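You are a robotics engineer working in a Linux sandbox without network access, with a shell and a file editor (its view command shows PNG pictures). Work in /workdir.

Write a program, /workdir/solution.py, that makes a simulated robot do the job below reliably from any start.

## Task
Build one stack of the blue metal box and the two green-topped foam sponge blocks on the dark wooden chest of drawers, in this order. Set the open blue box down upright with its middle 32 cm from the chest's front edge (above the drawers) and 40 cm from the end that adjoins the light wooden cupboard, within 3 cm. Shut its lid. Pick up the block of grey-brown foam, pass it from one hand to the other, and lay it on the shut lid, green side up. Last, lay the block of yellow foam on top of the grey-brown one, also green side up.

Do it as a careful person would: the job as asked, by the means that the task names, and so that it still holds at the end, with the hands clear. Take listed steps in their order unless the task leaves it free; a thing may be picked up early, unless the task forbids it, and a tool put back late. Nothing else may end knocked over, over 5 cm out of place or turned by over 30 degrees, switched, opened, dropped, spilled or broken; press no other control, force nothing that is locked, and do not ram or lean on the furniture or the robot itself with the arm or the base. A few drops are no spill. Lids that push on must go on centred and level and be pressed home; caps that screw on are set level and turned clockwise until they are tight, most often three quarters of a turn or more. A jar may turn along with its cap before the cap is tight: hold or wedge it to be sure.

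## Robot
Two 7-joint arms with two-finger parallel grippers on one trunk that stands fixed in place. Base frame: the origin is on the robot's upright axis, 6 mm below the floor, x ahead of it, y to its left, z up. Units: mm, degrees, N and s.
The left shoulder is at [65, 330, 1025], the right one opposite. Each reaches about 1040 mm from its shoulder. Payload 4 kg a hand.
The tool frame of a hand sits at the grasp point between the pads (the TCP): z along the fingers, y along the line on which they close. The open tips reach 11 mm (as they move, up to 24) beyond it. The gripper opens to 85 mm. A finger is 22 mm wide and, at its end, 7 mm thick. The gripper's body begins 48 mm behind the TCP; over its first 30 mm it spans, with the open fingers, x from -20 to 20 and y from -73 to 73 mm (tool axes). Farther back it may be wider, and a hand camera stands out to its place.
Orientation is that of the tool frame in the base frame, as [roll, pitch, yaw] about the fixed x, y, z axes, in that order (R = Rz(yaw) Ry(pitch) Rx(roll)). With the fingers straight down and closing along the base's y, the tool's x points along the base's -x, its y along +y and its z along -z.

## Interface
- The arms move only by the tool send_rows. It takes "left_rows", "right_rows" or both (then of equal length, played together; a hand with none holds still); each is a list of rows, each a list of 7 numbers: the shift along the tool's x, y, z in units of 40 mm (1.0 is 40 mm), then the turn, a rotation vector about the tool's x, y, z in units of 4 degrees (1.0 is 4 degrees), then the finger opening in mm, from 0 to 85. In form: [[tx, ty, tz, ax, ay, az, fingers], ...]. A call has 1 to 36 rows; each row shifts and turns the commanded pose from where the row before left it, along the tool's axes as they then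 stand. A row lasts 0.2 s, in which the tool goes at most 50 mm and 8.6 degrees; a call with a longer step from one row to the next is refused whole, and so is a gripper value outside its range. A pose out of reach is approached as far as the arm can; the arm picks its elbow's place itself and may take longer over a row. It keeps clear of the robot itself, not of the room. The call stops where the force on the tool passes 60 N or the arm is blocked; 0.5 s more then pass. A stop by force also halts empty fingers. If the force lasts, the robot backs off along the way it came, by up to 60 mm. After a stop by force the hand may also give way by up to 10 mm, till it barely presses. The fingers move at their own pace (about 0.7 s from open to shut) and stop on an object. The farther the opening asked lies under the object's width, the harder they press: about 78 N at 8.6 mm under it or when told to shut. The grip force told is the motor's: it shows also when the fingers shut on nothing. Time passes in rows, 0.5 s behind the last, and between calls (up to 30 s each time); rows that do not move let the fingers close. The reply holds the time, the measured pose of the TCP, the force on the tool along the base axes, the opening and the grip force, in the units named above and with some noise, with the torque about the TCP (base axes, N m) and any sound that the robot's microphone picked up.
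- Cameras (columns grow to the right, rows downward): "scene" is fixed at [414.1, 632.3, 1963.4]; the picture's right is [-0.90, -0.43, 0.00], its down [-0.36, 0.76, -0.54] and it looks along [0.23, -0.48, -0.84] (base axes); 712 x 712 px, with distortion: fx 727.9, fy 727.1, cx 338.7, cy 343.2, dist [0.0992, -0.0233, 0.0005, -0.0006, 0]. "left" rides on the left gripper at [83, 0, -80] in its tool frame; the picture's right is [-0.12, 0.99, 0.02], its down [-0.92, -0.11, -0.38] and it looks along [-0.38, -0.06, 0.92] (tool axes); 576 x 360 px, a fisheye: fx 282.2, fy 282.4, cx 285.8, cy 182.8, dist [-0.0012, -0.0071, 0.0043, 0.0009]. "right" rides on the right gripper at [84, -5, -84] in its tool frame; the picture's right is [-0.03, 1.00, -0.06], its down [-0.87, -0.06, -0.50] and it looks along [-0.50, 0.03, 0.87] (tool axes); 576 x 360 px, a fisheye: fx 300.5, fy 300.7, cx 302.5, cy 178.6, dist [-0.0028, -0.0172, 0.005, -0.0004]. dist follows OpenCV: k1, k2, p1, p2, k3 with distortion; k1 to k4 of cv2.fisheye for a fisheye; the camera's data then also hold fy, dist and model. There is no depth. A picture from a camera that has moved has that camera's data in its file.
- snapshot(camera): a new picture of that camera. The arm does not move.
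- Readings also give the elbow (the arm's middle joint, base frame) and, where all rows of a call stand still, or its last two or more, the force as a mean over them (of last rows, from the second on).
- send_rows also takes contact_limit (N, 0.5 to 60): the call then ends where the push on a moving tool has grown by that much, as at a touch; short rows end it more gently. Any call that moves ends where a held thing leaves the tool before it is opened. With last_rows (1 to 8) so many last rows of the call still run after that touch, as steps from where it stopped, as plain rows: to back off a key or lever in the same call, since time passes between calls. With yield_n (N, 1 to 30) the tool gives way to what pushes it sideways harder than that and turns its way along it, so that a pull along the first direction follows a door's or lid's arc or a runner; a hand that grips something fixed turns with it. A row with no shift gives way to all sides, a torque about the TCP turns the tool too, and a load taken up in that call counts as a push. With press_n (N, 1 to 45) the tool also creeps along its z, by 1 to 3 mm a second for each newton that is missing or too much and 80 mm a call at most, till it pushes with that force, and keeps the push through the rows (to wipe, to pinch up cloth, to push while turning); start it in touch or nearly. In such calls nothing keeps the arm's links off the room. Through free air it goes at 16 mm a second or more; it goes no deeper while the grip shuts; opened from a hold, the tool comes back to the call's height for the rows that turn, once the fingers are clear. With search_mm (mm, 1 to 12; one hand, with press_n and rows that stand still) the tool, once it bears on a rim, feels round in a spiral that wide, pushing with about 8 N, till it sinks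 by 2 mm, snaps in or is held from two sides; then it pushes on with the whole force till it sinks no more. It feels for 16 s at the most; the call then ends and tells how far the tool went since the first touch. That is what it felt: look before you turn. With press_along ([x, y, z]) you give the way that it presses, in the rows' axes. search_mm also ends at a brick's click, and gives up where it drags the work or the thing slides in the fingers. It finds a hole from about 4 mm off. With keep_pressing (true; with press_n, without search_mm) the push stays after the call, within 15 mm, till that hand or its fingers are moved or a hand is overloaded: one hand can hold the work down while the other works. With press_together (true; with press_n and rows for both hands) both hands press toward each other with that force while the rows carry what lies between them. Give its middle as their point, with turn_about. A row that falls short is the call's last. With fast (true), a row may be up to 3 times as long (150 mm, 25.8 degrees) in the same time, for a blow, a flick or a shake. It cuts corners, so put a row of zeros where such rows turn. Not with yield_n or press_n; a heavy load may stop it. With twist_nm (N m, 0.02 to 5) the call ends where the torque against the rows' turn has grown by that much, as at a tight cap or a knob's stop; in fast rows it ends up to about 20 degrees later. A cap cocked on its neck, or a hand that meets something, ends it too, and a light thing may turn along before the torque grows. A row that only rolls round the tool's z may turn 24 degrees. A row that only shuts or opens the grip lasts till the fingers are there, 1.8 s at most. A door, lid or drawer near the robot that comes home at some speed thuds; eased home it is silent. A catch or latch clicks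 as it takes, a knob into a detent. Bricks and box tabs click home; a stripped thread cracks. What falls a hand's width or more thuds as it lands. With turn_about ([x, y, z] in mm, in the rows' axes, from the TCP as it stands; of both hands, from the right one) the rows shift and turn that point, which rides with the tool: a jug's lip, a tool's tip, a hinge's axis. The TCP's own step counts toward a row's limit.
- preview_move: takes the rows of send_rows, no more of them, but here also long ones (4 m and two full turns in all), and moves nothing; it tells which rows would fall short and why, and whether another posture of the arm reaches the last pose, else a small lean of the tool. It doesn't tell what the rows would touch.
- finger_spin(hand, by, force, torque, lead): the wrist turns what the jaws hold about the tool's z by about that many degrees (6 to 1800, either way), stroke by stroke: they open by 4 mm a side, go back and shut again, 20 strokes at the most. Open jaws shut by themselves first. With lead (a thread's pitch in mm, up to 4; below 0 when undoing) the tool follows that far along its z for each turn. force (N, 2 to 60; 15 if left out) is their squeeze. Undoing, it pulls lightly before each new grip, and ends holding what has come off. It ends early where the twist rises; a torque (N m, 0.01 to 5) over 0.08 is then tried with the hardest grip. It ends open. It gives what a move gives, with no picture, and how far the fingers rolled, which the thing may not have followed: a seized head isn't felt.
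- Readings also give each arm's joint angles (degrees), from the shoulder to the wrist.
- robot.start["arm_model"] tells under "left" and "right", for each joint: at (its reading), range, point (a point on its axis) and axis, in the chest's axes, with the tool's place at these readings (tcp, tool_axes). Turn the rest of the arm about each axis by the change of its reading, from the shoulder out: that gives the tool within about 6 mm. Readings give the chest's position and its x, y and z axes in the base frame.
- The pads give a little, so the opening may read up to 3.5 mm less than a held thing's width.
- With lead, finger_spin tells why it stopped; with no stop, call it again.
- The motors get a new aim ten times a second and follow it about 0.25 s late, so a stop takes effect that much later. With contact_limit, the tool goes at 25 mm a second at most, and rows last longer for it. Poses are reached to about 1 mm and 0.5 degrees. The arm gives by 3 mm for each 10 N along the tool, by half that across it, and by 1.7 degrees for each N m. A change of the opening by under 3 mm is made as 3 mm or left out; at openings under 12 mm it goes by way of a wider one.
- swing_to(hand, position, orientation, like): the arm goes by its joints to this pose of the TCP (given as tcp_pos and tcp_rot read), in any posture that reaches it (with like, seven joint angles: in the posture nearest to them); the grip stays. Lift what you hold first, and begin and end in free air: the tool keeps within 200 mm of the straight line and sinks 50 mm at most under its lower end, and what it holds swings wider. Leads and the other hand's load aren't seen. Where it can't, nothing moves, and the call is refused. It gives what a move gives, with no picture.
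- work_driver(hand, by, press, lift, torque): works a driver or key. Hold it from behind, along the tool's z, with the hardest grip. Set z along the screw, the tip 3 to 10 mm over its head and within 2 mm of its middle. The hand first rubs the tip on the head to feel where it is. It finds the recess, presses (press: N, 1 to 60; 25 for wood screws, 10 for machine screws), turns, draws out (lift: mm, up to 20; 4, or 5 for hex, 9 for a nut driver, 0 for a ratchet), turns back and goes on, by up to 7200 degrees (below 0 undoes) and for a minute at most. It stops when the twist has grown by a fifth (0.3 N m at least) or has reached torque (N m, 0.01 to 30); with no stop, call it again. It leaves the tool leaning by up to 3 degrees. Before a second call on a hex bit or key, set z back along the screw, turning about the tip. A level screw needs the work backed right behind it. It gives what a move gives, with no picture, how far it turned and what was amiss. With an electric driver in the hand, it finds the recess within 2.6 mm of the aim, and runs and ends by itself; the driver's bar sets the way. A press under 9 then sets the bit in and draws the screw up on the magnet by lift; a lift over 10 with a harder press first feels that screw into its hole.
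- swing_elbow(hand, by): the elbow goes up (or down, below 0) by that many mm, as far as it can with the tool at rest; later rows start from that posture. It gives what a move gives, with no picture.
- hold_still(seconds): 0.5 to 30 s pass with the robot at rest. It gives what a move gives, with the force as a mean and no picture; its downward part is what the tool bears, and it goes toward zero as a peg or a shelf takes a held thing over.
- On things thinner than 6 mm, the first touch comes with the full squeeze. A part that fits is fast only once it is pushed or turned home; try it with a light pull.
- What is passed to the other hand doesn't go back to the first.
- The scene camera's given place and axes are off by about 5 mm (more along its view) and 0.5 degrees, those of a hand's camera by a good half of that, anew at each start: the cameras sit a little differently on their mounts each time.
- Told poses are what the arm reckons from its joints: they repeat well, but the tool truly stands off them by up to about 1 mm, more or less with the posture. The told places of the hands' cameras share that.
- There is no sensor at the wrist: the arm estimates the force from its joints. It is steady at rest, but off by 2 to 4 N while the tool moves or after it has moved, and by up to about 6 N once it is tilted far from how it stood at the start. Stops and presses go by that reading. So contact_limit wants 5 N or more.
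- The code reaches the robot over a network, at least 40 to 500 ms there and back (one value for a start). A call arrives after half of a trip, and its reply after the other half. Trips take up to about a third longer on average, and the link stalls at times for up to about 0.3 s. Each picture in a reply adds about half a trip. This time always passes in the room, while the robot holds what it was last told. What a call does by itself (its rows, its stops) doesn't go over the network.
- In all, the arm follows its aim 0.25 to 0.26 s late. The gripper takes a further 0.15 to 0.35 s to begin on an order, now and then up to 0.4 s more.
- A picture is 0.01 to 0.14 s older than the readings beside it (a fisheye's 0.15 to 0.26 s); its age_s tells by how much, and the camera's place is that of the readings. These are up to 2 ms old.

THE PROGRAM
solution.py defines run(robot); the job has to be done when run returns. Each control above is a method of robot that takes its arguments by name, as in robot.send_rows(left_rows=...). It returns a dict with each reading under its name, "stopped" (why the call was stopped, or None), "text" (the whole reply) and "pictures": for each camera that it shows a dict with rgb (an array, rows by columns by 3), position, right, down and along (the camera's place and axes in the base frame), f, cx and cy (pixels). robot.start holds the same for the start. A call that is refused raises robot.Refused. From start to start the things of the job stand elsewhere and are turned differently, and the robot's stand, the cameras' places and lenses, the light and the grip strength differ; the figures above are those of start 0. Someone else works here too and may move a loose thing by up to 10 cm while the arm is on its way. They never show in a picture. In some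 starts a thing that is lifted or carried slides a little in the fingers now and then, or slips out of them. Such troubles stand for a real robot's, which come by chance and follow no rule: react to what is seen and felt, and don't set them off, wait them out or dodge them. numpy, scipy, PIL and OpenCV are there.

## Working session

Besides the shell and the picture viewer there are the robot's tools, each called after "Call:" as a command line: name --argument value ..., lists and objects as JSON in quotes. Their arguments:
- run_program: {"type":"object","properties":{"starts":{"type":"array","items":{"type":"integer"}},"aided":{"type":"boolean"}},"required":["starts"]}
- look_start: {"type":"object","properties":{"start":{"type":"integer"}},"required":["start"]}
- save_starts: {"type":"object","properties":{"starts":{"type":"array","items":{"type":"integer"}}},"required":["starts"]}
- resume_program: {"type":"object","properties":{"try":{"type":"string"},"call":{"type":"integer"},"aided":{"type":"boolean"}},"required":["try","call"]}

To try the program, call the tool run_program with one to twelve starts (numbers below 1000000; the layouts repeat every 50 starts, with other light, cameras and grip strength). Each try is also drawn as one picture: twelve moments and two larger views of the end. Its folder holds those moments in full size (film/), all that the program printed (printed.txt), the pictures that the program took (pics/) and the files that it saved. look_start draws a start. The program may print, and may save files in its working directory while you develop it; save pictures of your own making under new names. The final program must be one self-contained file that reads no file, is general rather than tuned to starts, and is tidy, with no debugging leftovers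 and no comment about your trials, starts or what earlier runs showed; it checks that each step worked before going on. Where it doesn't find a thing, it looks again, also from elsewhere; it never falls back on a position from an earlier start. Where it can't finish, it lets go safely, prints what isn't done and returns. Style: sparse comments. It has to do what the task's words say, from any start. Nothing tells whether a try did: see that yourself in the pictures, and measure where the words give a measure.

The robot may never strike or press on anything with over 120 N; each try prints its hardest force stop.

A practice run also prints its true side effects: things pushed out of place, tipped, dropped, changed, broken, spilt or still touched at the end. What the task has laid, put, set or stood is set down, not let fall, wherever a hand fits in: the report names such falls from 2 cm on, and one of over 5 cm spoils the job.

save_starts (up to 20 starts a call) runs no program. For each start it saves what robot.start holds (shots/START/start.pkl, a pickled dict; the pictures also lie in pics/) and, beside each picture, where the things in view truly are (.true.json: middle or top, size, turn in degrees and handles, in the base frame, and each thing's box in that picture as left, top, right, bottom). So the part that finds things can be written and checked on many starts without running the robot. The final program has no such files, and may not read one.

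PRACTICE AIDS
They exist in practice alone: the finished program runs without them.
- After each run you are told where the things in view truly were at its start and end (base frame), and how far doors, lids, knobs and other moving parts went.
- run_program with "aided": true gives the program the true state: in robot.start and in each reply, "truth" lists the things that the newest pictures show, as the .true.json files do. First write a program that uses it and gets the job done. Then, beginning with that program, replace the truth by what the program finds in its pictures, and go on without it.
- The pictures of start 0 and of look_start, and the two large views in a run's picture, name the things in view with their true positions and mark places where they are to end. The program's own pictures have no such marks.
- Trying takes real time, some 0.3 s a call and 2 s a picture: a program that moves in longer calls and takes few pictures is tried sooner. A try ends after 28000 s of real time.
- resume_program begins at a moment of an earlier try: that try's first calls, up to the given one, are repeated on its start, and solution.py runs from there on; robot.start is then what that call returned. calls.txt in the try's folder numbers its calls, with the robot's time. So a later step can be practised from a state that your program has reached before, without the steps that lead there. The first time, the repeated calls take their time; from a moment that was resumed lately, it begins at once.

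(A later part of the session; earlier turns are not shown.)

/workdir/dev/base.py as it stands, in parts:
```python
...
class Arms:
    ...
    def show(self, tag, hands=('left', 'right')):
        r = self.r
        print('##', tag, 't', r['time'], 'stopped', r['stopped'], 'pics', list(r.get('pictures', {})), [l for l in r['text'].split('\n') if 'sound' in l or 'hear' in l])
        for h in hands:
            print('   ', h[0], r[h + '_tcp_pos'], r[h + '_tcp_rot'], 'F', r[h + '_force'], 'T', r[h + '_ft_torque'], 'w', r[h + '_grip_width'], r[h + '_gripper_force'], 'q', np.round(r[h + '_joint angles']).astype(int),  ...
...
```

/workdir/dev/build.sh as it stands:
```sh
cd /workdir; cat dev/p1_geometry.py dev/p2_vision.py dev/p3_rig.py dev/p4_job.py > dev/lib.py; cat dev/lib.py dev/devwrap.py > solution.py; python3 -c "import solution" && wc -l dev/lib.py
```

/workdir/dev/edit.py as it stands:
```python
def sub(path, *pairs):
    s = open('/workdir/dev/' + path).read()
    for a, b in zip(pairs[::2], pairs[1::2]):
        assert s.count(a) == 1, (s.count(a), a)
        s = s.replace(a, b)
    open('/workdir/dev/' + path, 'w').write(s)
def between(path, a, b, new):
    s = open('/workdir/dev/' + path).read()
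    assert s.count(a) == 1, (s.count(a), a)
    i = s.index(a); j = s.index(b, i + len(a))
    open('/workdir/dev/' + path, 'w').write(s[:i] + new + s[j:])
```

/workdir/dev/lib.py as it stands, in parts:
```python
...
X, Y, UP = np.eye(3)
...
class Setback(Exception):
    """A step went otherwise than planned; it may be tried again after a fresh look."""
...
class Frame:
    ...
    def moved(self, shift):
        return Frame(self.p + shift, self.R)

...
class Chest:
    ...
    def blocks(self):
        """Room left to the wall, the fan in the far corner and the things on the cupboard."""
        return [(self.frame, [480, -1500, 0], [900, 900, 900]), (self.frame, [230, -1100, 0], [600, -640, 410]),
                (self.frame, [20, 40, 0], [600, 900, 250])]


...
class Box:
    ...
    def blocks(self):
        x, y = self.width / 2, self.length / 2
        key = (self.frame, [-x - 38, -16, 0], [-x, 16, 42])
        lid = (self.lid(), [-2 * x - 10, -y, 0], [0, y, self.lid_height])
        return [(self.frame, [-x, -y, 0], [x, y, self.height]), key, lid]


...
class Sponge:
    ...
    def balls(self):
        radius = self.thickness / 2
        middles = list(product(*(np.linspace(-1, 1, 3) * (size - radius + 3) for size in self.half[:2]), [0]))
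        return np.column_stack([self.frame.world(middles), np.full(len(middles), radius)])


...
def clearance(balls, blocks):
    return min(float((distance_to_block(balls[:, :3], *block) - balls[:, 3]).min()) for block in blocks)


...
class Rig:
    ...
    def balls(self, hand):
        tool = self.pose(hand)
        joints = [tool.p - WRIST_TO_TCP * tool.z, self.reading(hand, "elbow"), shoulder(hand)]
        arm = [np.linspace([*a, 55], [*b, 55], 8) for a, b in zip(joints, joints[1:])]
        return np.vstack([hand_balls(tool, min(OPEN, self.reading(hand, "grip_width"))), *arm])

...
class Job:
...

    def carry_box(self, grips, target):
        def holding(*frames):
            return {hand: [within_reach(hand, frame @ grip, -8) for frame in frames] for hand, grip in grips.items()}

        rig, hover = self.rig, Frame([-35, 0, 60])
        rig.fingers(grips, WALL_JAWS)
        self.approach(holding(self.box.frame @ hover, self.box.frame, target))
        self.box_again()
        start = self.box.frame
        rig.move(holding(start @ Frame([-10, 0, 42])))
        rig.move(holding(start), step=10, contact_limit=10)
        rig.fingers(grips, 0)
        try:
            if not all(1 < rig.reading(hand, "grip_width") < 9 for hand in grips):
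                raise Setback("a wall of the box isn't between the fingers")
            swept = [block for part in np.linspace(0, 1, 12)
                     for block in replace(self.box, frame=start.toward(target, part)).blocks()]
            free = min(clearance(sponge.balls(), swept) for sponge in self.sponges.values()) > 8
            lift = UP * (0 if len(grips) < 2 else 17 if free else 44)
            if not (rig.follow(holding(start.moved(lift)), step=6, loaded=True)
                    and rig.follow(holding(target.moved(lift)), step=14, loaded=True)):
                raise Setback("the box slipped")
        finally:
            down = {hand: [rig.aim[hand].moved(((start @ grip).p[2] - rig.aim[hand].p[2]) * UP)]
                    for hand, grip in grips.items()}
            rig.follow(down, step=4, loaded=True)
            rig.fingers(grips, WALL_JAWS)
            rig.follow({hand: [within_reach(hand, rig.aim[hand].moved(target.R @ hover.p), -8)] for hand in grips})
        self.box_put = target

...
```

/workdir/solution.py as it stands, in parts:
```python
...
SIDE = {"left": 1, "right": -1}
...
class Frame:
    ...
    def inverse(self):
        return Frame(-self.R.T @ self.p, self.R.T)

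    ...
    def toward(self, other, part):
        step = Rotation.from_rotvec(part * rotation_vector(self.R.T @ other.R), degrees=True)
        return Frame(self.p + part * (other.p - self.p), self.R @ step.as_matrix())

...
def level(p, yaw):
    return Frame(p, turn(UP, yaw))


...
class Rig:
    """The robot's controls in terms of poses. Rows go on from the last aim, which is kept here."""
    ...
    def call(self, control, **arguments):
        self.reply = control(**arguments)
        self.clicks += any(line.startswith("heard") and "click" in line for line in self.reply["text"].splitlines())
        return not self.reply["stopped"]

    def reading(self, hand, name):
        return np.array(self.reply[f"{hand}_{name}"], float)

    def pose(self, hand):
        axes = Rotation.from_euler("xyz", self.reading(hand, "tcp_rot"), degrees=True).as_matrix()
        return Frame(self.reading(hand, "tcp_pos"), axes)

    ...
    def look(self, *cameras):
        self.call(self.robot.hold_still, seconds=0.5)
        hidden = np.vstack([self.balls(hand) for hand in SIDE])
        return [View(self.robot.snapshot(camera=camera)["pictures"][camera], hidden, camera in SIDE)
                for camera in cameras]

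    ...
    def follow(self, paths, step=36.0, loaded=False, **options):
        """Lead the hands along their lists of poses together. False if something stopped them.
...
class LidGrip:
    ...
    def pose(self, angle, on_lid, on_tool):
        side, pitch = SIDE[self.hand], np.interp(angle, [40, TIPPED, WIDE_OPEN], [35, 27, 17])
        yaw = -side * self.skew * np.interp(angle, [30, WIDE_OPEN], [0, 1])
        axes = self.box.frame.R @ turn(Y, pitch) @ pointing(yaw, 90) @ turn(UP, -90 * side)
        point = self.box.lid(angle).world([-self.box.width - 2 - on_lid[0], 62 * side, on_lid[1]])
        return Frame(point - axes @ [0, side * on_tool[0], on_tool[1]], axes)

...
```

Call:
run_program --starts '[193362,682235]' --aided true

```text
start 193362: the program ran to its end; ended at 295 s after 127 calls; force stops 0; side effects: none; picture: runs/032_start193362/film.png
truly, at the start (base frame, mm): cash box middle [760.0, 85.0, 877.0], turned -106.0 degrees; packing chest top top [783.0, -223.0, 850.0], turned -94.0 degrees; cash box lid middle [883.0, 49.0, 983.0], turned to 105.0 degrees (shut 0.0, open 105.0); grimy old sponge middle [661.0, -91.0, 866.0]; sponge middle [564.0, 14.0, 866.0]; small brass cash box key middle [664.0, 114.0, 883.0], turned -16.0 degrees
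truly, at the end (base frame, mm): cash box middle [844.0, -144.0, 877.0], turned -94.0 degrees; packing chest top top [783.0, -223.0, 850.0], turned -94.0 degrees; cash box lid middle [841.0, -144.0, 927.0], turned to -0.0 degrees (shut 0.0, open 105.0); grimy old sponge middle [824.0, -146.0, 955.0]; sponge middle [816.0, -151.0, 986.0]
truly, parts that move: cash box lid turns from 0 (shut) to 105 (open) degrees: 105 at the start, -0 to 105 on the way, -0 at the end; cash box lock turns from 0 (shut) to 90 (open) degrees: -0 at the start, -0 to -0 on the way, -0 at the end; desk fan vanes turns from 0 (shut) to 180 (open) degrees: 0 at the start, 0 to 0 on the way, 0 at the end; desk fan speed dial turns from 0 (shut) to 120 (open) degrees: 0 at the start, 0 to 0 on the way, 0 at the end; top left packing chest drawer slides from 0 (shut) to 413 (open) mm: 0 at the start, 0 to 0 on the way, 0 at the end; top right packing chest drawer slides from 0 (shut) to 413 (open) mm: 0 at the start, 0 to 0 on the way, 0 at the end; second left packing chest drawer slides from 0 (shut) to 413 (open) mm: 0 at the start, 0 to 0 on the way, 0 at the end
Setback: the box slipped
Done: the stack stands at its place.

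start 682235: the program ran to its end; ended at 267 s after 120 calls; force stops 0; side effects: none; picture: runs/032_start682235/film.png
truly, at the start (base frame, mm): cash box middle [771.0, 179.0, 882.0], turned -90.0 degrees; packing chest top top [805.0, -158.0, 855.0], turned -90.0 degrees; cash box lid middle [903.0, 179.0, 991.0], turned to 105.0 degrees (shut 0.0, open 105.0); grimy old sponge middle [647.0, -372.0, 872.0]; sponge middle [603.0, 118.0, 872.0]
truly, at the end (base frame, mm): cash box middle [871.0, -80.0, 882.0], turned -90.0 degrees; packing chest top top [805.0, -158.0, 855.0], turned -90.0 degrees; cash box lid middle [868.0, -80.0, 932.0], turned to -0.0 degrees (shut 0.0, open 105.0); grimy old sponge middle [849.0, -79.0, 960.0]; sponge middle [847.0, -81.0, 992.0]; desk fan vanes middle [847.0, -461.0, 1127.0], turned to 0.0 degrees (shut 0.0, open 180.0)
truly, parts that move: cash box lid turns from 0 (shut) to 105 (open) degrees: 105 at the start, -0 to 105 on the way, -0 at the end; cash box lock turns from 0 (shut) to 90 (open) degrees: -0 at the start, -0 to -0 on the way, -0 at the end; desk fan vanes turns from 0 (shut) to 180 (open) degrees: 0 at the start, 0 to 0 on the way, 0 at the end; desk fan speed dial turns from 0 (shut) to 120 (open) degrees: 0 at the start, 0 to 0 on the way, 0 at the end; top left packing chest drawer slides from 0 (shut) to 413 (open) mm: 0 at the start, 0 to 0 on the way, 0 at the end; second left packing chest drawer slides from 0 (shut) to 413 (open) mm: 0 at the start, 0 to 0 on the way, 0 at the end; top right packing chest drawer slides from 0 (shut) to 413 (open) mm: 0 at the start, 0 to 0 on the way, 0 at the end; second right packing chest drawer slides from 0 (shut) to 413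 (open) mm: 0 at the start, 0 to 0 on the way, 0 at the end
Done: the stack stands at its place.
```

```bash
cd /workdir && cp dev/good_029.py solution.py; grep "^\[\(29\|3[0-5]\)\]\|Setback" runs/032_start193362/log.txt | sed 's/ q\[[^]]*\]//g' | cut -c1-420; grep -m3 "^survey" runs/032_start193362/log.txt; echo; head -50 runs/032_start682235/log.txt | grep -v "pic (" | sed 's/ q\[[^]]*\]//g' | cut -c1-170 | head -30
```

```text
[29] send_ carry_box<place_box t70  | l [804.3 196.5 888.8] F[-2 -1  0] w44.4 g0.1 | r [757.2 -38.6 889.7] F[0 1 2] w44.9 g0.0
[30] send_ fingers<carry_box t72  | l [804.3 197.  889.2] F[-1  0  2] w2.9 g48.9 | r [757.2 -38.9 889.7] F[0 0 1] w2.9 g48.8
[31] send_ carry_box<place_box t74  | l [805.  198.2 931.8] F[ -1  -3 -10] w2.9 g48.5 | r [758.7 -38.3 931.9] F[ -1   1 -10] w2.9 g48.4
[32] send_ carry_box<place_box t79 STOP stopped in row 19 (left hand): the arm was blocked; the commanded pose is now the measured one stops so far: 1 | l [865.3 -25.9 890.2] F[-3 -2 -7] w2.9 g48.0 | r [ 869.2 -266.1  890.2] F[ 2  2 -6] w2.9 g48.1
[33] send_ carry_box<place_box t80  stops so far: 1 | l [864.6 -25.7 889.8] F[-3 -1 -8] w2.9 g48.2 | r [ 867.9 -266.2  890. ] F[ 1  0 -6] w2.9 g48.6
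[34] send_ fingers<carry_box t83  stops so far: 1 | l [863.9 -25.4 890.4] F[-2 -2  0] w43.9 g0.1 | r [ 868.2 -266.1  889.7] F[-1  0  0] w43.9 g0.1
[35] send_ carry_box<place_box t85  stops so far: 1 | l [829.4 -23.1 950.3] F[-1  0  0] w43.9 g0.1 | r [ 833.  -264.2  949.6] F[-1  0  1] w43.9 g0.1
Setback: the box slipped
survey: box err 248.5 angle 105.0 left 4 | goal [ 3.8  2.8 -0.9] box [ 0.7  1.1 -0.9] true off [-104.4  225.6] lid 105.0 g [ 0 -5  0] y [ 3 -3  0]
survey: box err 8.0 angle 105.0 left 3 | goal [ 3.8  2.8 -0.9] box [ 0.5 -1.4 -0.8] true off [-4.7  3.1] lid 105.0 g [ 0 -6  0] y [ 3 -4  0]
survey: box err 6.2 angle 0.4 left 2 | goal [ 3.8  2.8 -0.9] box [ 2.8 -3.3 -0.9] true off [-4.7  3.1] lid -0.0 g [ 0 -6  0] y [ 3 -5  0]

[1] swing withdraw<survey t11  | l [ 437.9  249.9 1243.4] F[0 0 2] w85.2 g0.0
[2] swing withdraw<survey t23  | r [ 436.9 -245.2 1241.8] F[ 3 -1 -1] w85.2 g0.1
[3] send_ fingers<survey t24  | l [ 437.7  250.  1243.5] F[ 0 -1  2] w85.2 g0.1 | r [ 436.9 -245.2 1241.8] F[ 3 -1 -1] w85.2 g0.0
fitbox 0.81 [-20.3  -2.1  -9.9] 105
fitbox 0.81 [-21.9   7.4  -9.9] 105
fitbox 0.85 [-66.8  -0.1  -9.7] 105
[7] send_ look_down<measure_chest t28  | l [ 564.4  343.6 1162.6] F[ 1 -1  1] w85.2 g0.2 | r [ 564.7 -110.  1163.8] F[3 0 0] w85.2 g0.1
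[11] send_ look_down<measure_chest t32  | l [ 670.9  316.  1152.8] F[-1 -1  0] w85.2 g0.0 | r [ 671.4 -140.1 1152. ] F[ 3 -2 -2] w85.2 g0.0
[15] send_ fingers<feel_top t36  | r [ 671.4 -140.  1151.5] F[ 3 -2 -2] w0.0 g42.1
[16] send_ feel_top<measure_chest t38  | r [ 792.9 -147.6  912.9] F[ 1 -1  0] w0.0 g41.9
[17] send_ feel_top<measure_chest t42 STOP stopped in row 14 (right hand): the force on the tool changed by as much as was asked; the commanded pose now lies on the row's
[18] send_ press<feel_top t45  | r [ 793.5 -147.2  881.3] F[-2 -2  8] w0.0 g41.9
[19] send_ feel_top<measure_chest t47  | r [ 670.9 -141.  1143.8] F[ 3 -1 -2] w0.0 g42.2
fitbox 0.85 [ 3.2 -1.7 -0. ] 105
colour 0.5171689474861556 [604.9 117.4 870.5] 4
colour 0.14627049644418214 [ 649.8 -361.2  873.2] 4
survey: box err 276.3 angle 105.0 left 4 | goal [ 5.2 -1.2 -0.7] box [-3.7 -1.7 -0.8] true off [-94. 257.] lid 105.0 g [ 3 11 -1] y [ 2 -1 -1]
[20] send_ fingers<carry_box t50  | l [ 671.6  315.8 1152.5] F[1 0 0] w44.4 g0.0 | r [ 671.5 -140.7 1143.4] F[ 3 -1 -2] w44.4 g0.1
[21] swing approach<carry_box t54  | l [ 629.8  300.1 1144.9] F[ 1 -2  1] w44.4 g0.1
[22] swing approach<carry_box t56  | r [ 630.4   54.3 1143.8] F[ 3 -1  0] w44.4 g0.0
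[24] send_ approach<carry_box t58  | l [761.2 300.3 954.9] F[0 0 1] w44.4 g0.1 | r [763.2  53.9 955.1] F[ 2 -2 -1] w44.4 g0.0
fitbox 0.95 [4.9 1.9 0.1] 105
[28] send_ carry_box<place_box t62  | l [790.2 302.  938.9] F[ 1 -2  1] w44.4 g0.0 | r [791.2  56.8 938.2] F[ 3 -2 -1] w44.4 g0.0
[29] send_ carry_box<place_box t65  | l [802.  302.3 897. ] F[ 1 -2  3] w44.4 g0.1 | r [801.7  54.9 894.1] F[ 3 -1 -1] w44.4 g0.1
[30] send_ fingers<carry_box t68  | l [801.8 302.8 897.1] F[2 0 4] w2.9 g73.3 | r [801.7  54.4 893.8] F[ 3 -3 -2] w3.1 g73.6
[31] send_ carry_box<place_box t69  | l [800.2 302.5 908.2] F[ 0  0 -6] w2.9 g73.2 | r [801.6  54.3 906. ] F[ 3 -4 -8] w3.1 g74.1
[32] send_ carry_box<place_box t74  | l [900.5  45.3 911.5] F[ 0  3 -3] w3.1 g73.0 | r [ 901.  -202.8  910.9] F[  2  -2 -11] w2.9 g73.3
[33] send_ carry_box<place_box t75  | l [901.2  44.8 897.2] F[-1  1 -1] w2.9 g73.2 | r [ 900.5 -203.4  896.2] F[ 2 -3 -9] w2.9 g73.4
[34] send_ fingers<carry_box t77  | l [900.6  44.2 898.1] F[ 0 -2  2] w43.9 g0.1 | r [ 899.7 -200.8  895.4] F[ 2 -2 -2] w43.9 g0.0
[35] send_ carry_box<place_box t78  | l [865.   44.4 957.7] F[ 0 -2  1] w43.9 g0.1 | r [ 864.5 -201.3  955.9] F[ 2 -2 -2] w43.9 g0.0
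```

```bash
cd /workdir && python3 - <<'E'
import glob,re
for f in sorted(glob.glob('runs/0[1-3]*/log.txt')):
    L=[l for l in open(f) if 'carry_box' in l and 'send_' in l]
    Z=[[float(m.split()[2]) for m in re.findall(r'\| [lr] \[([^\]]*)\]',l)] for l in L]
    for i,l in enumerate(L[:-3]):
        if 'fingers<carry' in l and re.search(r'w[23]\.\d',l) and Z[i+1][0]-Z[i][0]>25:
            print(f.split('/')[1],Z[i:i+4],'blocked' in L[i+2])
E
grep -l "blocked" runs/*/log.txt; grep "^\[3[0-3]\]" runs/032_start193362/log.txt | grep -o "q\[[^]]*\]" | paste - -
```

```text
017_start55 [[895.8, 895.0], [938.9, 937.6], [939.8, 938.1], [896.5, 895.6]] False
017_start62 [[890.1, 889.7], [930.1, 930.9], [928.1, 930.6], [890.5, 889.5]] False
020_start77 [[905.7, 901.7], [947.9, 945.5], [948.0, 941.2], [912.2, 904.0]] False
021_start162 [[890.7, 889.9], [935.5, 930.3], [934.1, 926.4], [903.6, 892.1]] False
027_start43 [[909.8, 901.5], [952.5, 944.3], [950.9, 942.7], [910.4, 901.7]] False
028_start43 [[910.0, 900.0], [952.0, 945.0], [952.5, 944.7], [911.0, 902.4]] False
032_start193362 [[889.2, 889.7], [931.8, 931.9], [890.2, 890.2], [889.8, 890.0]] True
runs/014_start18/log.txt
runs/020_start70/log.txt
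runs/032_start193362/log.txt
q[  2  48  -7  78 -24  17  30]	q[ 36  51   7  71  40  33 -81]
q[  2  44  -5  76 -23  23  28]	q[ 35  48   4  69  38  38 -76]
q[ 34  67  26  35 -18  43 -20]	q[ -4  55 -19  63  32  27 -32]
q[ 34  67  26  36 -18  43 -20]	q[ -4  55 -19  63  32  27 -32]
```

```bash
cd /workdir && grep -h "blocked" runs/014_start18/log.txt runs/020_start70/log.txt | cut -c1-200; cat dev/good_029.py - > solution.py <<'E'


def run(robot):
    np.set_printoptions(precision=0, suppress=True)
    rig = Rig(robot)
    rig.opening = dict.fromkeys(SIDE, 0.0)
    a, b = level([760, 85, 894], -16), level([845, -146, 894], -4)
    grips = {h: a.inverse() @ rig.pose(h) for h in SIDE}
    for part in np.linspace(0, 1, 9)[1:]:
        rig.follow({h: [a.toward(b, part) @ grips[h]] for h in SIDE}, step=14, loaded=True)
        print(*[f"{rig.pose(h).p} F{rig.reading(h, 'force')} w{rig.reading(h, 'grip_width')}" for h in SIDE], rig.reply["stopped"])
    rig.look("scene")
E
```

```text
[70] send_ call<press t151 STOP stopped in row 9 (right hand): the arm was blocked; the commanded pose is now the measured one stops so far: 1 | r [ 818.7 -208.7  971.3] F[ 2  0 -4] w0.0 g60.5 q[10 45
[72] send_ call<press t155 STOP stopped in row 5 (right hand): the arm was blocked; the commanded pose is now the measured one stops so far: 2 | r [ 808.1 -201.9  971. ] F[ 1  2 -3] w0.0 g65.3 q[10 44
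[71] send_ _f_follow<press t166 STOP stopped in row 12 (right hand): the arm was blocked; the commanded pose is now the measured one stops so far: 1 | r [ 803.4 -102.9  955.8] F[0 0 1] w0.0 g72.2 q[16
```

Call:
resume_program --try "032_start193362" --call 31

```text
start 193362: the program crashed; ended at 74 s after 0 calls; force stops 0; side effects: cash box is still touched; picture: runs/033_start193362/film.png
truly, at the start (base frame, mm): cash box middle [760.0, 85.0, 877.0], turned -106.0 degrees; packing chest top top [783.0, -223.0, 850.0], turned -94.0 degrees; cash box lid middle [883.0, 49.0, 983.0], turned to 105.0 degrees (shut 0.0, open 105.0); grimy old sponge middle [661.0, -91.0, 866.0]; sponge middle [564.0, 14.0, 866.0]; small brass cash box key middle [664.0, 114.0, 883.0], turned -16.0 degrees
truly, at the end (base frame, mm): cash box middle [761.0, 86.0, 919.0], turned -106.0 degrees; packing chest top top [783.0, -223.0, 850.0], turned -94.0 degrees; cash box lid middle [884.0, 50.0, 1026.0], turned to 105.0 degrees (shut 0.0, open 105.0); grimy old sponge middle [661.0, -91.0, 866.0]; sponge middle [564.0, 14.0, 866.0]; lint roller middle [780.0, 338.0, 952.0], turned -15.0 degrees; cash box lock middle [687.0, 110.0, 924.0], turned to -0.0 degrees (shut 0.0, open 90.0); small brass cash box key middle [664.0, 114.0, 925.0], turned -16.0 degrees; top left packing chest drawer middle [729.0, 15.0, 722.0], slid to 0.0 (shut 0.0, open 413.0); fabric softener middle [944.0, 536.0, 980.0], turned -36.0 degrees; desk fan plug middle [1026.0, -308.0, 990.0], turned -94.0 degrees; second left packing chest drawer middle [729.0, 15.0, 544.0], slid to 0.0 (shut 0.0, open 413.0); lid middle [944.0, 536.0, 1096.0], turned -36.0 degrees;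 measuring jug middle [700.0, 596.0, 922.0], turned 26.0 degrees; desk fan cord middle [974.0, -413.0, 869.0]
truly, parts that move: cash box lid turns from 0 (shut) to 105 (open) degrees: 105 at the start, 105 to 105 on the way, 105 at the end; cash box lock turns from 0 (shut) to 90 (open) degrees: -0 at the start, -0 to -0 on the way, -0 at the end; desk fan vanes turns from 0 (shut) to 180 (open) degrees: 0 at the start, 0 to 0 on the way, 0 at the end; desk fan speed dial turns from 0 (shut) to 120 (open) degrees: 0 at the start, 0 to 0 on the way, 0 at the end; top left packing chest drawer slides from 0 (shut) to 413 (open) mm: 0 at the start, 0 to 0 on the way, 0 at the end; top right packing chest drawer slides from 0 (shut) to 413 (open) mm: 0 at the start, 0 to 0 on the way, 0 at the end; second left packing chest drawer slides from 0 (shut) to 413 (open) mm: 0 at the start, 0 to 0 on the way, 0 at the end
Traceback (most recent call last):
  File "solution.py", line 1346, in run
    rig = Rig(robot)
  File "solution.py", line 609, in __init__
    self.mount = {hand: self.pose(hand).inverse() @ View(robot.start["pictures"][hand]).frame for hand in SIDE}
                                                         ~~~~~~~~~~~~~~~~~~~~~~~^^^^^^
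KeyError: 'left'
```

```bash
cd /workdir && sed -i 's/^        self.mount = .*$/        self.mount = None/' solution.py
```

```text
(no output)
```

Call:
resume_program --try "032_start193362" --call 31

```text
start 193362: the program ran to its end; ended at 89 s after 10 calls; force stops 0; side effects: cash box is still touched; picture: runs/034_start193362/film.png
truly, at the start (base frame, mm): cash box middle [760.0, 85.0, 877.0], turned -106.0 degrees; packing chest top top [783.0, -223.0, 850.0], turned -94.0 degrees; cash box lid middle [883.0, 49.0, 983.0], turned to 105.0 degrees (shut 0.0, open 105.0); grimy old sponge middle [661.0, -91.0, 866.0]; sponge middle [564.0, 14.0, 866.0]; small brass cash box key middle [664.0, 114.0, 883.0], turned -16.0 degrees
truly, at the end (base frame, mm): cash box middle [839.0, -144.0, 877.0], turned -95.0 degrees; packing chest top top [783.0, -223.0, 850.0], turned -94.0 degrees; cash box lid middle [967.0, -155.0, 983.0], turned to 105.0 degrees (shut 0.0, open 105.0); grimy old sponge middle [661.0, -91.0, 866.0]; sponge middle [564.0, 14.0, 866.0]; cash box lock middle [762.0, -134.0, 883.0], turned to -0.0 degrees (shut 0.0, open 90.0); small brass cash box key middle [739.0, -136.0, 884.0], turned -5.0 degrees; desk fan cord middle [974.0, -413.0, 869.0]; desk fan plug middle [1026.0, -308.0, 990.0], turned -94.0 degrees; top left packing chest drawer middle [729.0, 15.0, 722.0], slid to 0.0 (shut 0.0, open 413.0); desk fan speed dial middle [787.0, -517.0, 897.0], turned to 0.0 degrees (shut 0.0, open 120.0); desk fan middle [848.0, -550.0, 1046.0], turned -119.0 degrees; top right packing chest drawer middle [700.0, -452.0, 722.0], slid to 0.0 (shut 0.0, open 413.0); desk fan vanes middle [812.0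, -531.0, 1111.0], turned to 0.0 degrees (shut 0.0, open 180.0); second left packing chest drawer middle [729.0, 15.0, 544.0], slid to 0.0 (shut 0.0, open 413.0); lint roller middle [780.0, 338.0, 952.0], turned -15.0 degrees
truly, parts that move: cash box lid turns from 0 (shut) to 105 (open) degrees: 105 at the start, 105 to 105 on the way, 105 at the end; cash box lock turns from 0 (shut) to 90 (open) degrees: -0 at the start, -0 to -0 on the way, -0 at the end; top left packing chest drawer slides from 0 (shut) to 413 (open) mm: 0 at the start, 0 to 0 on the way, 0 at the end; second left packing chest drawer slides from 0 (shut) to 413 (open) mm: 0 at the start, 0 to 0 on the way, 0 at the end; top right packing chest drawer slides from 0 (shut) to 413 (open) mm: 0 at the start, 0 to 0 on the way, 0 at the end; desk fan speed dial turns from 0 (shut) to 120 (open) degrees: 0 at the start, 0 to 0 on the way, 0 at the end; desk fan vanes turns from 0 (shut) to 180 (open) degrees: 0 at the start, 0 to 0 on the way, 0 at the end
[813. 169. 931.] F[-1. -3. -9.] w2.9 [772. -68. 932.] F[ 0.  2. -8.] w2.9 None
[821. 142. 932.] F[ -2.  -2. -10.] w2.9 [786. -96. 932.] F[  0.   1. -10.] w2.9 None
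[828. 114. 932.] F[ -2.  -3. -11.] w2.9 [ 800. -125.  931.] F[ 0.  2. -9.] w2.9 None
[836.  86. 931.] F[-1. -3. -8.] w2.9 [ 813. -154.  930.] F[  0.   2. -10.] w2.9 None
[843.  58. 929.] F[-3. -2. -9.] w2.9 [ 827. -182.  930.] F[  2.   3. -10.] w2.9 None
[850.  30. 925.] F[-2. -5. -8.] w2.9 [ 840. -210.  928.] F[  0.   3. -12.] w2.9 None
[857.   1. 921.] F[-3. -3. -7.] w2.9 [ 853. -239.  925.] F[  1.   4. -11.] w2.9 None
[861. -26. 890.] F[ 2. -5. -6.] w2.9 [ 863. -266.  890.] F[-1.  2. -9.] w2.9 stopped in row 3 (left hand): the arm was blocked; the commanded pose is now the measured one
```

```bash
cd /workdir && python3 - <<'E'
s=open('solution.py').read()
i=s.rindex('    for part in np.linspace(0, 1, 9)')
s=s[:i]+'''    def show():
        print(*[f"{rig.pose(h).p} T{np.round(rig.reading(h, 'ft_torque'),1).tolist()} q{rig.reading(h, 'joint angles')}" for h in SIDE], bool(rig.reply["stopped"]), rig.reply["chest position"], rig.reply["chest axes"][2])
    show()
    for part in (0.5, 0.75, 0.87, 0.94, 1):
        rig.follow({h: [a.toward(b, part) @ grips[h]] for h in SIDE}, step=14, loaded=True)
        show()
        if part in (0.75, 0.87):
            rig.call(robot.hold_still, seconds=3); show()
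    rig.look("scene")
'''
open('solution.py','w').write(s)
E
```

```text
(no output)
```

Call:
resume_program --try "032_start193362" --call 31

```text
start 193362: the program ran to its end; ended at 93 s after 9 calls; force stops 0; side effects: cash box is still touched; picture: runs/035_start193362/film.png
truly, at the start (base frame, mm): cash box middle [760.0, 85.0, 877.0], turned -106.0 degrees; packing chest top top [783.0, -223.0, 850.0], turned -94.0 degrees; cash box lid middle [883.0, 49.0, 983.0], turned to 105.0 degrees (shut 0.0, open 105.0); grimy old sponge middle [661.0, -91.0, 866.0]; sponge middle [564.0, 14.0, 866.0]; small brass cash box key middle [664.0, 114.0, 883.0], turned -16.0 degrees
truly, at the end (base frame, mm): cash box middle [839.0, -144.0, 878.0], turned -95.0 degrees; packing chest top top [783.0, -223.0, 850.0], turned -94.0 degrees; cash box lid middle [967.0, -155.0, 983.0], turned to 105.0 degrees (shut 0.0, open 105.0); grimy old sponge middle [661.0, -91.0, 866.0]; sponge middle [564.0, 14.0, 866.0]; cash box lock middle [761.0, -134.0, 884.0], turned to -0.0 degrees (shut 0.0, open 90.0); small brass cash box key middle [739.0, -136.0, 885.0], turned -5.0 degrees; desk fan cord middle [974.0, -413.0, 869.0]; desk fan plug middle [1026.0, -308.0, 990.0], turned -94.0 degrees; top left packing chest drawer middle [729.0, 15.0, 722.0], slid to 0.0 (shut 0.0, open 413.0); desk fan speed dial middle [787.0, -517.0, 897.0], turned to 0.0 degrees (shut 0.0, open 120.0); desk fan middle [848.0, -550.0, 1046.0], turned -119.0 degrees; top right packing chest drawer middle [700.0, -452.0, 722.0], slid to 0.0 (shut 0.0, open 413.0); desk fan vanes middle [812.0, -531.0, 1111.0], turned to 0.0 degrees (shut 0.0, open 180.0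); second left packing chest drawer middle [729.0, 15.0, 544.0], slid to 0.0 (shut 0.0, open 413.0); lint roller middle [780.0, 338.0, 952.0], turned -15.0 degrees
truly, parts that move: cash box lid turns from 0 (shut) to 105 (open) degrees: 105 at the start, 105 to 105 on the way, 105 at the end; cash box lock turns from 0 (shut) to 90 (open) degrees: -0 at the start, -0 to -0 on the way, -0 at the end; top left packing chest drawer slides from 0 (shut) to 413 (open) mm: 0 at the start, 0 to 0 on the way, 0 at the end; second left packing chest drawer slides from 0 (shut) to 413 (open) mm: 0 at the start, 0 to 0 on the way, 0 at the end; desk fan speed dial turns from 0 (shut) to 120 (open) degrees: 0 at the start, 0 to 0 on the way, 0 at the end; top right packing chest drawer slides from 0 (shut) to 413 (open) mm: 0 at the start, 0 to 0 on the way, 0 at the end; desk fan vanes turns from 0 (shut) to 180 (open) degrees: 0 at the start, 0 to 0 on the way, 0 at the end
[805. 198. 932.] T[0.4, 0.3, 0.2] q[  2.  44.  -5.  76. -23.  23.  28.] [759. -38. 932.] T[0.1, -0.7, 0.1] q[ 35.  48.   4.  69.  38.  38. -76.] False [0.5, 0.2, 1024.7] [0.0005, 0.0001, 1.0]
[835.  85. 931.] T[0.2, -0.5, -0.0] q[ 23.  51.  13.  63. -21.  28.   4.] [ 813. -154.  930.] T[0.0, -0.2, 0.2] q[ 16.  47.  -5.  71.  37.  28. -58.] False [0.5, 0.1, 1024.7] [0.0005, 0.0, 1.0]
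[850.  29. 926.] T[0.0, -0.1, 0.0] q[ 30.  56.  20.  52. -19.  34.  -7.] [ 840. -211.  928.] T[-0.5, -0.3, -0.1] q[  6.  48. -11.  69.  35.  27. -46.] False [0.5, 0.1, 1024.7] [0.0006, 0.0, 1.0]
[850.  29. 925.] T[0.1, -0.2, 0.1] q[ 30.  56.  20.  53. -19.  34.  -8.] [ 840. -211.  929.] T[-0.4, -0.2, -0.1] q[  6.  48. -11.  69.  35.  27. -46.] False [0.5, -0.0, 1024.7] [0.0006, -0.0001, 1.0]
[858.   2. 922.] T[0.1, -0.4, 0.2] q[ 32.  60.  23.  45. -19.  38. -13.] [ 853. -238.  926.] T[-0.3, -0.1, -0.0] q[  1.  50. -15.  66.  34.  28. -40.] False [0.5, -0.0, 1024.7] [0.0006, -0.0001, 1.0]
[857.   2. 917.] T[0.1, -0.3, 0.2] q[ 32.  60.  23.  45. -19.  38. -13.] [ 852. -238.  921.] T[-0.4, -0.0, -0.0] q[  1.  50. -15.  66.  34.  28. -40.] False [0.5, -0.0, 1024.7] [0.0006, -0.0001, 1.0]
[860. -14. 914.] T[-0.2, 0.1, 0.1] q[ 33.  63.  25.  41. -18.  40. -17.] [ 859. -254.  917.] T[-0.4, -0.3, 0.1] q[ -2.  52. -17.  65.  33.  28. -36.] False [0.5, 0.1, 1024.7] [0.0005, -0.0001, 1.0]
[861. -27. 891.] T[0.2, 0.4, -0.0] q[ 34.  66.  26.  36. -18.  43. -20.] [ 862. -267.  891.] T[-0.3, -1.3, 0.1] q[ -4.  54. -19.  64.  32.  27. -33.] True [0.4, -0.0, 1024.7] [0.0004, -0.0001, 1.0]
```

```bash
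cd /workdir && cp solution.py dev/probe_carry.py && cp dev/good_029.py solution.py
```

```text
(no output)
```

```bash
cd /workdir/dev && python3 - <<'E'
from edit import *
sub('p4_job.py',
'''            swept = [block for part in np.linspace(0, 1, 12)
                     for block in replace(self.box, frame=start.toward(target, part)).blocks()]
            free = min(clearance(sponge.balls(), swept) for sponge in self.sponges.values()) > 8
            lift = UP * (0 if len(grips) < 2 else 17 if free else 44)
            if not (rig.follow(holding(start.moved(lift)), step=6, loaded=True)
                    and rig.follow(holding(target.moved(lift)), step=14, loaded=True)):
                raise Setback("the box slipped")
''','''            way = self.box_path(start, target) if len(grips) == 2 else [start, target]
            if not (rig.follow(holding(way[0]), step=6, loaded=True)
                    and rig.follow(holding(*way[1:]), step=14, loaded=True)):
                raise Setback(f"the carrying of the box was {rig.reply['stopped']}")
''',
'''    def carry_box(self, grips, target):''','''    def box_path(self, start, target):
        """Frames that take the box just clear of the chest, and higher where a sponge lies in the way."""
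        frames = [start.toward(target, part) for part in np.linspace(0, 1, 12)]
        sponges = np.vstack([sponge.balls() for sponge in self.sponges.values()])
        lifts = [17 if clearance(sponges, replace(self.box, frame=frame).blocks()) > 8 else 44 for frame in frames]
        return [frame.moved(lift * UP) for frame, lift in zip(frames, maximum_filter1d(lifts, 3))]

    def carry_box(self, grips, target):''')
E
sh build.sh; awk 'length>120{print FILENAME": "FNR}' lib.py
```

```text
1345 dev/lib.py
```

Call:
run_program --starts '[193362,607827,519743,137455]' --aided true

```text
start 193362: the program ran to its end; ended at 332 s after 143 calls; force stops 0; side effects: none; picture: runs/036_start193362/film.png
truly, at the start (base frame, mm): cash box middle [760.0, 85.0, 877.0], turned -106.0 degrees; packing chest top top [783.0, -223.0, 850.0], turned -94.0 degrees; cash box lid middle [883.0, 49.0, 983.0], turned to 105.0 degrees (shut 0.0, open 105.0); grimy old sponge middle [661.0, -91.0, 866.0]; sponge middle [564.0, 14.0, 866.0]; small brass cash box key middle [664.0, 114.0, 883.0], turned -16.0 degrees
truly, at the end (base frame, mm): cash box middle [853.0, -144.0, 877.0], turned -94.0 degrees; packing chest top top [783.0, -223.0, 850.0], turned -94.0 degrees; cash box lid middle [851.0, -144.0, 927.0], turned to -0.0 degrees (shut 0.0, open 105.0); grimy old sponge middle [834.0, -148.0, 955.0]; sponge middle [827.0, -155.0, 986.0]
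truly, parts that move: cash box lid turns from 0 (shut) to 105 (open) degrees: 105 at the start, -0 to 105 on the way, -0 at the end; cash box lock turns from 0 (shut) to 90 (open) degrees: -0 at the start, -0 to -0 on the way, -0 at the end; desk fan vanes turns from 0 (shut) to 180 (open) degrees: 0 at the start, 0 to 0 on the way, 0 at the end; desk fan speed dial turns from 0 (shut) to 120 (open) degrees: 0 at the start, 0 to 0 on the way, 0 at the end; top left packing chest drawer slides from 0 (shut) to 413 (open) mm: 0 at the start, 0 to 0 on the way, 0 at the end; top right packing chest drawer slides from 0 (shut) to 413 (open) mm: 0 at the start, 0 to 0 on the way, 0 at the end; second left packing chest drawer slides from 0 (shut) to 413 (open) mm: 0 at the start, 0 to 0 on the way, 0 at the end
Done: the stack stands at its place.

start 607827: the program ran to its end; ended at 276 s after 120 calls; force stops 0; side effects: none; picture: runs/036_start607827/film.png
truly, at the start (base frame, mm): cash box middle [803.0, 69.0, 888.0], turned -96.0 degrees; packing chest top top [789.0, -250.0, 861.0], turned -95.0 degrees; cash box lid middle [932.0, 55.0, 996.0], turned to 105.0 degrees (shut 0.0, open 105.0); grimy old sponge middle [646.0, -132.0, 878.0]; sponge middle [588.0, 59.0, 878.0]
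truly, at the end (base frame, mm): cash box middle [860.0, -174.0, 888.0], turned -95.0 degrees; packing chest top top [789.0, -250.0, 861.0], turned -95.0 degrees; cash box lid middle [857.0, -174.0, 937.0], turned to -0.0 degrees (shut 0.0, open 105.0); grimy old sponge middle [842.0, -176.0, 965.0]; sponge middle [833.0, -179.0, 997.0]
truly, parts that move: cash box lid turns from 0 (shut) to 105 (open) degrees: 105 at the start, -0 to 105 on the way, -0 at the end; cash box lock turns from 0 (shut) to 90 (open) degrees: -0 at the start, -0 to -0 on the way, -0 at the end; desk fan vanes turns from 0 (shut) to 180 (open) degrees: 0 at the start, 0 to 0 on the way, 0 at the end; desk fan speed dial turns from 0 (shut) to 120 (open) degrees: 0 at the start, 0 to 0 on the way, 0 at the end; top left packing chest drawer slides from 0 (shut) to 413 (open) mm: 0 at the start, 0 to 0 on the way, 0 at the end; top right packing chest drawer slides from 0 (shut) to 413 (open) mm: 0 at the start, 0 to 0 on the way, 0 at the end; second left packing chest drawer slides from 0 (shut) to 413 (open) mm: -0 at the start, -0 to -0 on the way, -0 at the end
Done: the stack stands at its place.

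start 519743: the program ran to its end; ended at 302 s after 142 calls; force stops 0; side effects: none; picture: runs/036_start519743/film.png
truly, at the start (base frame, mm): cash box middle [803.0, 99.0, 887.0], turned -100.0 degrees; packing chest top top [813.0, -205.0, 861.0], turned -93.0 degrees; cash box lid middle [930.0, 76.0, 995.0], turned to 105.0 degrees (shut 0.0, open 105.0); grimy old sponge middle [613.0, -288.0, 877.0]; sponge middle [654.0, 70.0, 877.0]
truly, at the end (base frame, mm): cash box middle [876.0, -126.0, 887.0], turned -93.0 degrees; packing chest top top [813.0, -205.0, 861.0], turned -93.0 degrees; cash box lid middle [874.0, -126.0, 936.0], turned to -0.0 degrees (shut 0.0, open 105.0); grimy old sponge middle [858.0, -126.0, 964.0]; sponge middle [849.0, -125.0, 995.0]
truly, parts that move: cash box lid turns from 0 (shut) to 105 (open) degrees: 105 at the start, -0 to 105 on the way, -0 at the end; cash box lock turns from 0 (shut) to 90 (open) degrees: -0 at the start, -0 to -0 on the way, -0 at the end; desk fan vanes turns from 0 (shut) to 180 (open) degrees: 0 at the start, 0 to 0 on the way, 0 at the end; desk fan speed dial turns from 0 (shut) to 120 (open) degrees: 0 at the start, 0 to 0 on the way, 0 at the end; top left packing chest drawer slides from 0 (shut) to 413 (open) mm: 0 at the start, 0 to 0 on the way, 0 at the end; top right packing chest drawer slides from 0 (shut) to 413 (open) mm: 0 at the start, 0 to 0 on the way, 0 at the end; second left packing chest drawer slides from 0 (shut) to 413 (open) mm: 0 at the start, 0 to 0 on the way, 0 at the end; second right packing chest drawer slides from 0 (shut) to 413 (open) mm: 0 at the start, 0 to 0 on the way, 0 at the end
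Setback: the box isn't where it was
Done: the stack stands at its place.

start 137455: the program ran to its end; ended at 272 s after 135 calls; force stops 0; side effects: none; picture: runs/036_start137455/film.png
truly, at the start (base frame, mm): cash box middle [839.0, 88.0, 879.0], turned -98.0 degrees; packing chest top top [801.0, -202.0, 853.0], turned -95.0 degrees; cash box lid middle [968.0, 70.0, 987.0], turned to 105.0 degrees (shut 0.0, open 105.0); grimy old sponge middle [585.0, -320.0, 869.0]; sponge middle [672.0, 3.0, 869.0]
truly, at the end (base frame, mm): cash box middle [872.0, -125.0, 879.0], turned -95.0 degrees; packing chest top top [801.0, -202.0, 853.0], turned -95.0 degrees; cash box lid middle [870.0, -125.0, 929.0], turned to -0.0 degrees (shut 0.0, open 105.0); grimy old sponge middle [848.0, -117.0, 957.0]; sponge middle [840.0, -115.0, 988.0]
truly, parts that move: cash box lid turns from 0 (shut) to 105 (open) degrees: 105 at the start, -0 to 105 on the way, -0 at the end; cash box lock turns from 0 (shut) to 90 (open) degrees: -0 at the start, -0 to -0 on the way, -0 at the end; desk fan vanes turns from 0 (shut) to 180 (open) degrees: 0 at the start, 0 to 0 on the way, 0 at the end; desk fan speed dial turns from 0 (shut) to 120 (open) degrees: 0 at the start, 0 to 0 on the way, 0 at the end; top left packing chest drawer slides from 0 (shut) to 413 (open) mm: 0 at the start, 0 to 0 on the way, 0 at the end; top right packing chest drawer slides from 0 (shut) to 413 (open) mm: 0 at the start, 0 to 0 on the way, 0 at the end; second left packing chest drawer slides from 0 (shut) to 413 (open) mm: 0 at the start, 0 to 0 on the way, 0 at the end; second right packing chest drawer slides from 0 (shut) to 413 (open) mm: 0 at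 the start, 0 to 0 on the way, 0 at the end
Done: the stack stands at its place.
```

```bash
cd /workdir && cp dev/lib.py solution.py; for d in runs/036*; do echo $d; grep "^\[3[0-3]\]" $d/log.txt | sed 's/ q\[[^]]*\]//g; s/send_ [a-z_<]* //; s/ g[0-9.]*//g' | cut -c1-200; grep -m3 "^survey" $d/log.txt | cut -c9-; done
```

```text
runs/036_start137455
[30] t54  | r [ 661.4 -173.9 1149.2] F[1 2 2] w0.0
[31] t57  | r [ 786.1 -188.8  912.3] F[-1  0  1] w0.0
[32] t61 STOP stopped in row 15 (right hand): the force on the tool changed by as much as was asked; the commanded pose now lies on the row's line, as far along as the toolot | r [ 786.3 -188.6  878.2
[33] t64  | r [ 786.5 -188.6  878.2] F[-5 -2  8] w0.0
box err 221.3 angle 105.0 left 4 | goal [ 2.   2.4 -1.8] box [-1.6  5.6 -1.8] true off [-47.4 212.2] lid 105.0 g [ 0  3 -1] y [ 0  3 -1]
box err 4.5 angle 105.0 left 3 | goal [ 2.   2.4 -1.8] box [-5.8  3.3 -1.8] true off [5. 3.] lid 105.0 g [-1  3 -1] y [ 0  4 -1]
box err 9.6 angle 0.7 left 2 | goal [ 2.   2.4 -1.8] box [ 5.9  5.1 -1.9] true off [4.  2.9] lid -0.0 g [-1  3 -1] y [ 0  3 -1]
runs/036_start193362
[30] t74  | l [805.4 196.9 889.6] F[-2 -3 -1] w2.9 | r [757.9 -39.  889.8] F[2 0 0] w2.9
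[31] t75  | l [804.7 197.1 899.6] F[-1 -3 -8] w2.9 | r [756.7 -38.6 902.6] F[  0   1 -12] w2.9
[32] t81  | l [867.2 -24.6 890. ] F[-4 -3 -6] w2.9 | r [ 872.3 -265.   890.5] F[ 0  4 -8] w2.9
[33] t83  | l [869.7 -24.7 890.2] F[-4 -3 -6] w2.9 | r [ 874.9 -265.3  890.6] F[ 1  2 -4] w2.9
box err 247.9 angle 105.0 left 4 | goal [ 3.9  3.4 -0.9] box [ 1.4  1.3 -0.9] true off [-104.4  225.6] lid 105.0 g [ 0 -6  0] y [ 3 -3  0]
box err 18.7 angle 105.0 left 4 | goal [ 3.9  3.4 -0.9] box [-13.1 -11.5  -0.9] true off [1.3 4.5] lid 105.0 g [ 1 -5  0] y [ 3 -5  0]
box err 2.1 angle 105.0 left 3 | goal [ 3.9  3.4 -0.9] box [-3.3 -1.3 -0.9] true off [5.3 3.8] lid 105.0 g [ 0 -5  0] y [ 3 -5  0]
runs/036_start519743
[30] t67  | l [835.2 218.1 901.2] F[ 4 -1 -1] w2.9 | r [810.3 -25.5 899.3] F[3 0 0] w2.9
[31] t70  | l [835.3 218.4 943.5] F[ 1  3 -8] w2.9 | r [811.7 -25.1 942.5] F[ 1 -2 -9] w2.9
[32] t75  | l [892.7  -3.9 914.4] F[ 2  3 -8] w2.9 | r [ 899.4 -249.9  913.9] F[ 0 -2 -9] w2.9
[33] t77  | l [893.4  -4.  905.7] F[ 2  3 -2] w2.9 | r [ 900.3 -249.8  903.3] F[-3 -4  2] w2.9
box err 239.9 angle 105.0 left 4 | goal [-1.6  2.9 -1.1] box [-7.   2.  -1.2] true off [-85.9 223.1] lid 105.0 g [-2  6 -1] y [ 1  2 -1]
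box err 19.4 angle 105.0 left 4 | goal [-1.6  2.9 -1.1] box [-17.7  -9.6  -1.1] true off [-0.2  2.2] lid 105.0 g [-4  2 -1] y [ 2  2 -1]
box err 3.5 angle 105.0 left 3 | goal [-1.6  2.9 -1.1] box [-4.8  0.8 -0.9] true off [-0.2  2.2] lid 105.0 g [-2  4 -1] y [ 1  3 -1]
runs/036_start607827
[30] t73  | l [793.6 193.1 902.8] F[ 1 -1 -3] w2.8 | r [816.  -54.8 899.5] F[0 1 0] w2.8
[31] t74  | l [793.2 193.  913.2] F[  2  -3 -11] w2.8 | r [816.7 -55.  910.6] F[-1  1 -8] w2.8
[32] t80  | l [847.1 -50.2 919.9] F[ 3 -1 -7] w2.8 | r [ 877.3 -298.2  916.8] F[-2  2 -7] w2.8
[33] t81  | l [847.7 -49.9 903.8] F[ 3 -2 -6] w2.8 | r [ 877.9 -297.7  900.7] F[-1  0 -6] w2.8
box err 250.2 angle 105.0 left 4 | goal [ 1.6  2.4 -0.6] box [-2.   1.5 -0.6] true off [-73.9 239. ] lid 105.0 g [-1 -3 -1] y [ 1  0 -1]
box err 4.8 angle 105.0 left 3 | goal [ 1.6  2.4 -0.6] box [-2.9 -4.1 -0.6] true off [4.1 1.9] lid 105.0 g [-2 -2 -1] y [ 0 -3 -1]
box err 5.8 angle 1.1 left 2 | goal [ 1.6  2.4 -0.6] box [ 1.4 -3.6 -0.6] true off [4.1 1.9] lid -0.0 g [-2 -1 -1] y [ 0 -3 -1]
```

```bash
cd /workdir && for s in 193362 519743; do grep -v "^\[\|colour\|pic (" runs/036_start$s/log.txt | cut -c1-60 | head -16 | tr '\n' ';'; echo; done;  grep -v "^\[\|colour\|pic (" runs/036_start137455/log.txt | cut -c1-80 | head -12 | tr '\n' ';'
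```

```text
fitbox 0.91 [-12.2  16.3 -16.4] 105;fitbox 0.90 [-0.8 -0.8  0. ] 105;survey: box err 247.9 angle 105.0 left 4 | goal [ 3.9  3.4 -;fitbox 0.98 [ 1.5 -1.7  0. ] 105;fitbox 0.00 [0. 0. 0.] 105;fitbox 0.81 [-41.   -2.8   0.1] 105;fitbox 0.81 [-33.9  -7.1   0.1] 105;fitbox 0.51 [-82.   12.7   0.1] 32;fitbox 0.81 [-76.7   1.2   0.1] 105;fitbox 0.79 [-60.2   3.1   0.1] 105;fitbox 0.79 [-52.4  -1.4   0.1] 105;fitbox 0.81 [-46.9 -15.1   0.1] 105;fitbox 0.81 [-39.9 -19.5   0.1] 105;fitbox 0.84 [-91.9  -1.4   0. ] 105;fitbox 0.81 [-77.7   1.1   0.1] 105;fitbox 0.80 [-64.6  -3.9   0.2] 105;
fitbox 0.81 [-34.5  11.7  -3.2] 105;fitbox 0.82 [-13.6  17.9  -3. ] 105;fitbox 0.85 [-76.2   2.2  -4.4] 105;fitbox 0.86 [-1.6 10.1 -0. ] 105;survey: box err 239.9 angle 105.0 left 4 | goal [-1.6  2.9 -;fitbox 0.97 [ 9.1 -0.8  0.1] 105;fitbox 0.00 [-23.1 -16.2   0.1] 105;fitbox 0.81 [-49.1  -1.2   0.1] 105;fitbox 0.81 [-31.   -8.5   0.1] 105;fitbox 0.48 [-88.3  14.7   0.1] 33;fitbox 0.81 [-75.2  -5.    0.2] 105;fitbox 0.81 [-68.9   1.3   0.1] 105;fitbox 0.79 [-51.1  -6.    0.1] 105;fitbox 0.81 [-56.1 -17.7   0.1] 105;fitbox 0.81 [-38.  -25.1   0.1] 105;fitbox 0.87 [-98.3  -4.2   0.1] 105;
fitbox 0.84 [-26.8  13.5  -7.6] 105;fitbox 0.84 [-16.1  29.1  -7.9] 105;fitbox 0.83 [-74.2   8.5  -5.7] 105;fitbox 0.83 [-59.   23.3  -2.2] 105;fitbox 0.84 [-40.7  11.1 -10.2] 105;fitbox 0.84 [-29.9  22.3 -10.8] 105;fitbox 0.84 [-34.  -10.4  -8. ] 105;fitbox 0.84 [-23.3   5.2  -8.3] 105;fitbox 0.83 [-76.2   9.   -9.9] 105;fitbox 0.33 [-134.6  -93.3  176.8] -56;fitbox 0.85 [-60.9  -1.4   2.4] 105;fitbox 0.85 [-48.9  14.9   1.4] 105;
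```

```bash
cd /workdir && grep -v "^\[\|colour\|pic (" runs/036_start137455/log.txt | cut -c1-80 | grep -B3 -A1 "look again"; grep "^fitbox" runs/036_start137455/log.txt | head -22 | sort -r | head -2; grep "feel_top" runs/036_start137455/log.txt | sed 's/ q\[[^]]*\]//g; s/stopped in.*|/|/' | cut -c1-110 | head -5
```

```text
fitbox 0.83 [-55.9  -0.5 -24.3] 105
fitbox 0.82 [-45.4  15.4 -19.9] 105
fitbox 0.87 [-73.1  17.7  22.5] 105
look again measure_chest the chest's top isn't felt where it is seen
fitbox 0.90 [-24.3  14.   -9.6] 105
fitbox 0.99 [ 1.3 -3.  -0.1] 105
fitbox 0.90 [7.  0.3 0. ] 105
[15] send_ fingers<feel_top t30  | r [ 666.8 -178.9 1181.8] F[-1  1  1] w0.0 g52.1
[16] send_ feel_top<measure_chest t33  | r [ 793.9 -193.8  945.5] F[-1  0  0] w0.0 g51.9
[17] send_ feel_top<measure_chest t38  | r [ 794.3 -194.4  888.1] F[-1  0  1] w0.0 g52.4
[18] send_ press<feel_top t40  | r [ 795.1 -194.4  878. ] F[-2 -1  8] w0.0 g51.9
[19] send_ feel_top<measure_chest t44  | r [ 666.5 -177.8 1177. ] F[ 0  1 -1] w0.0 g52.4
```

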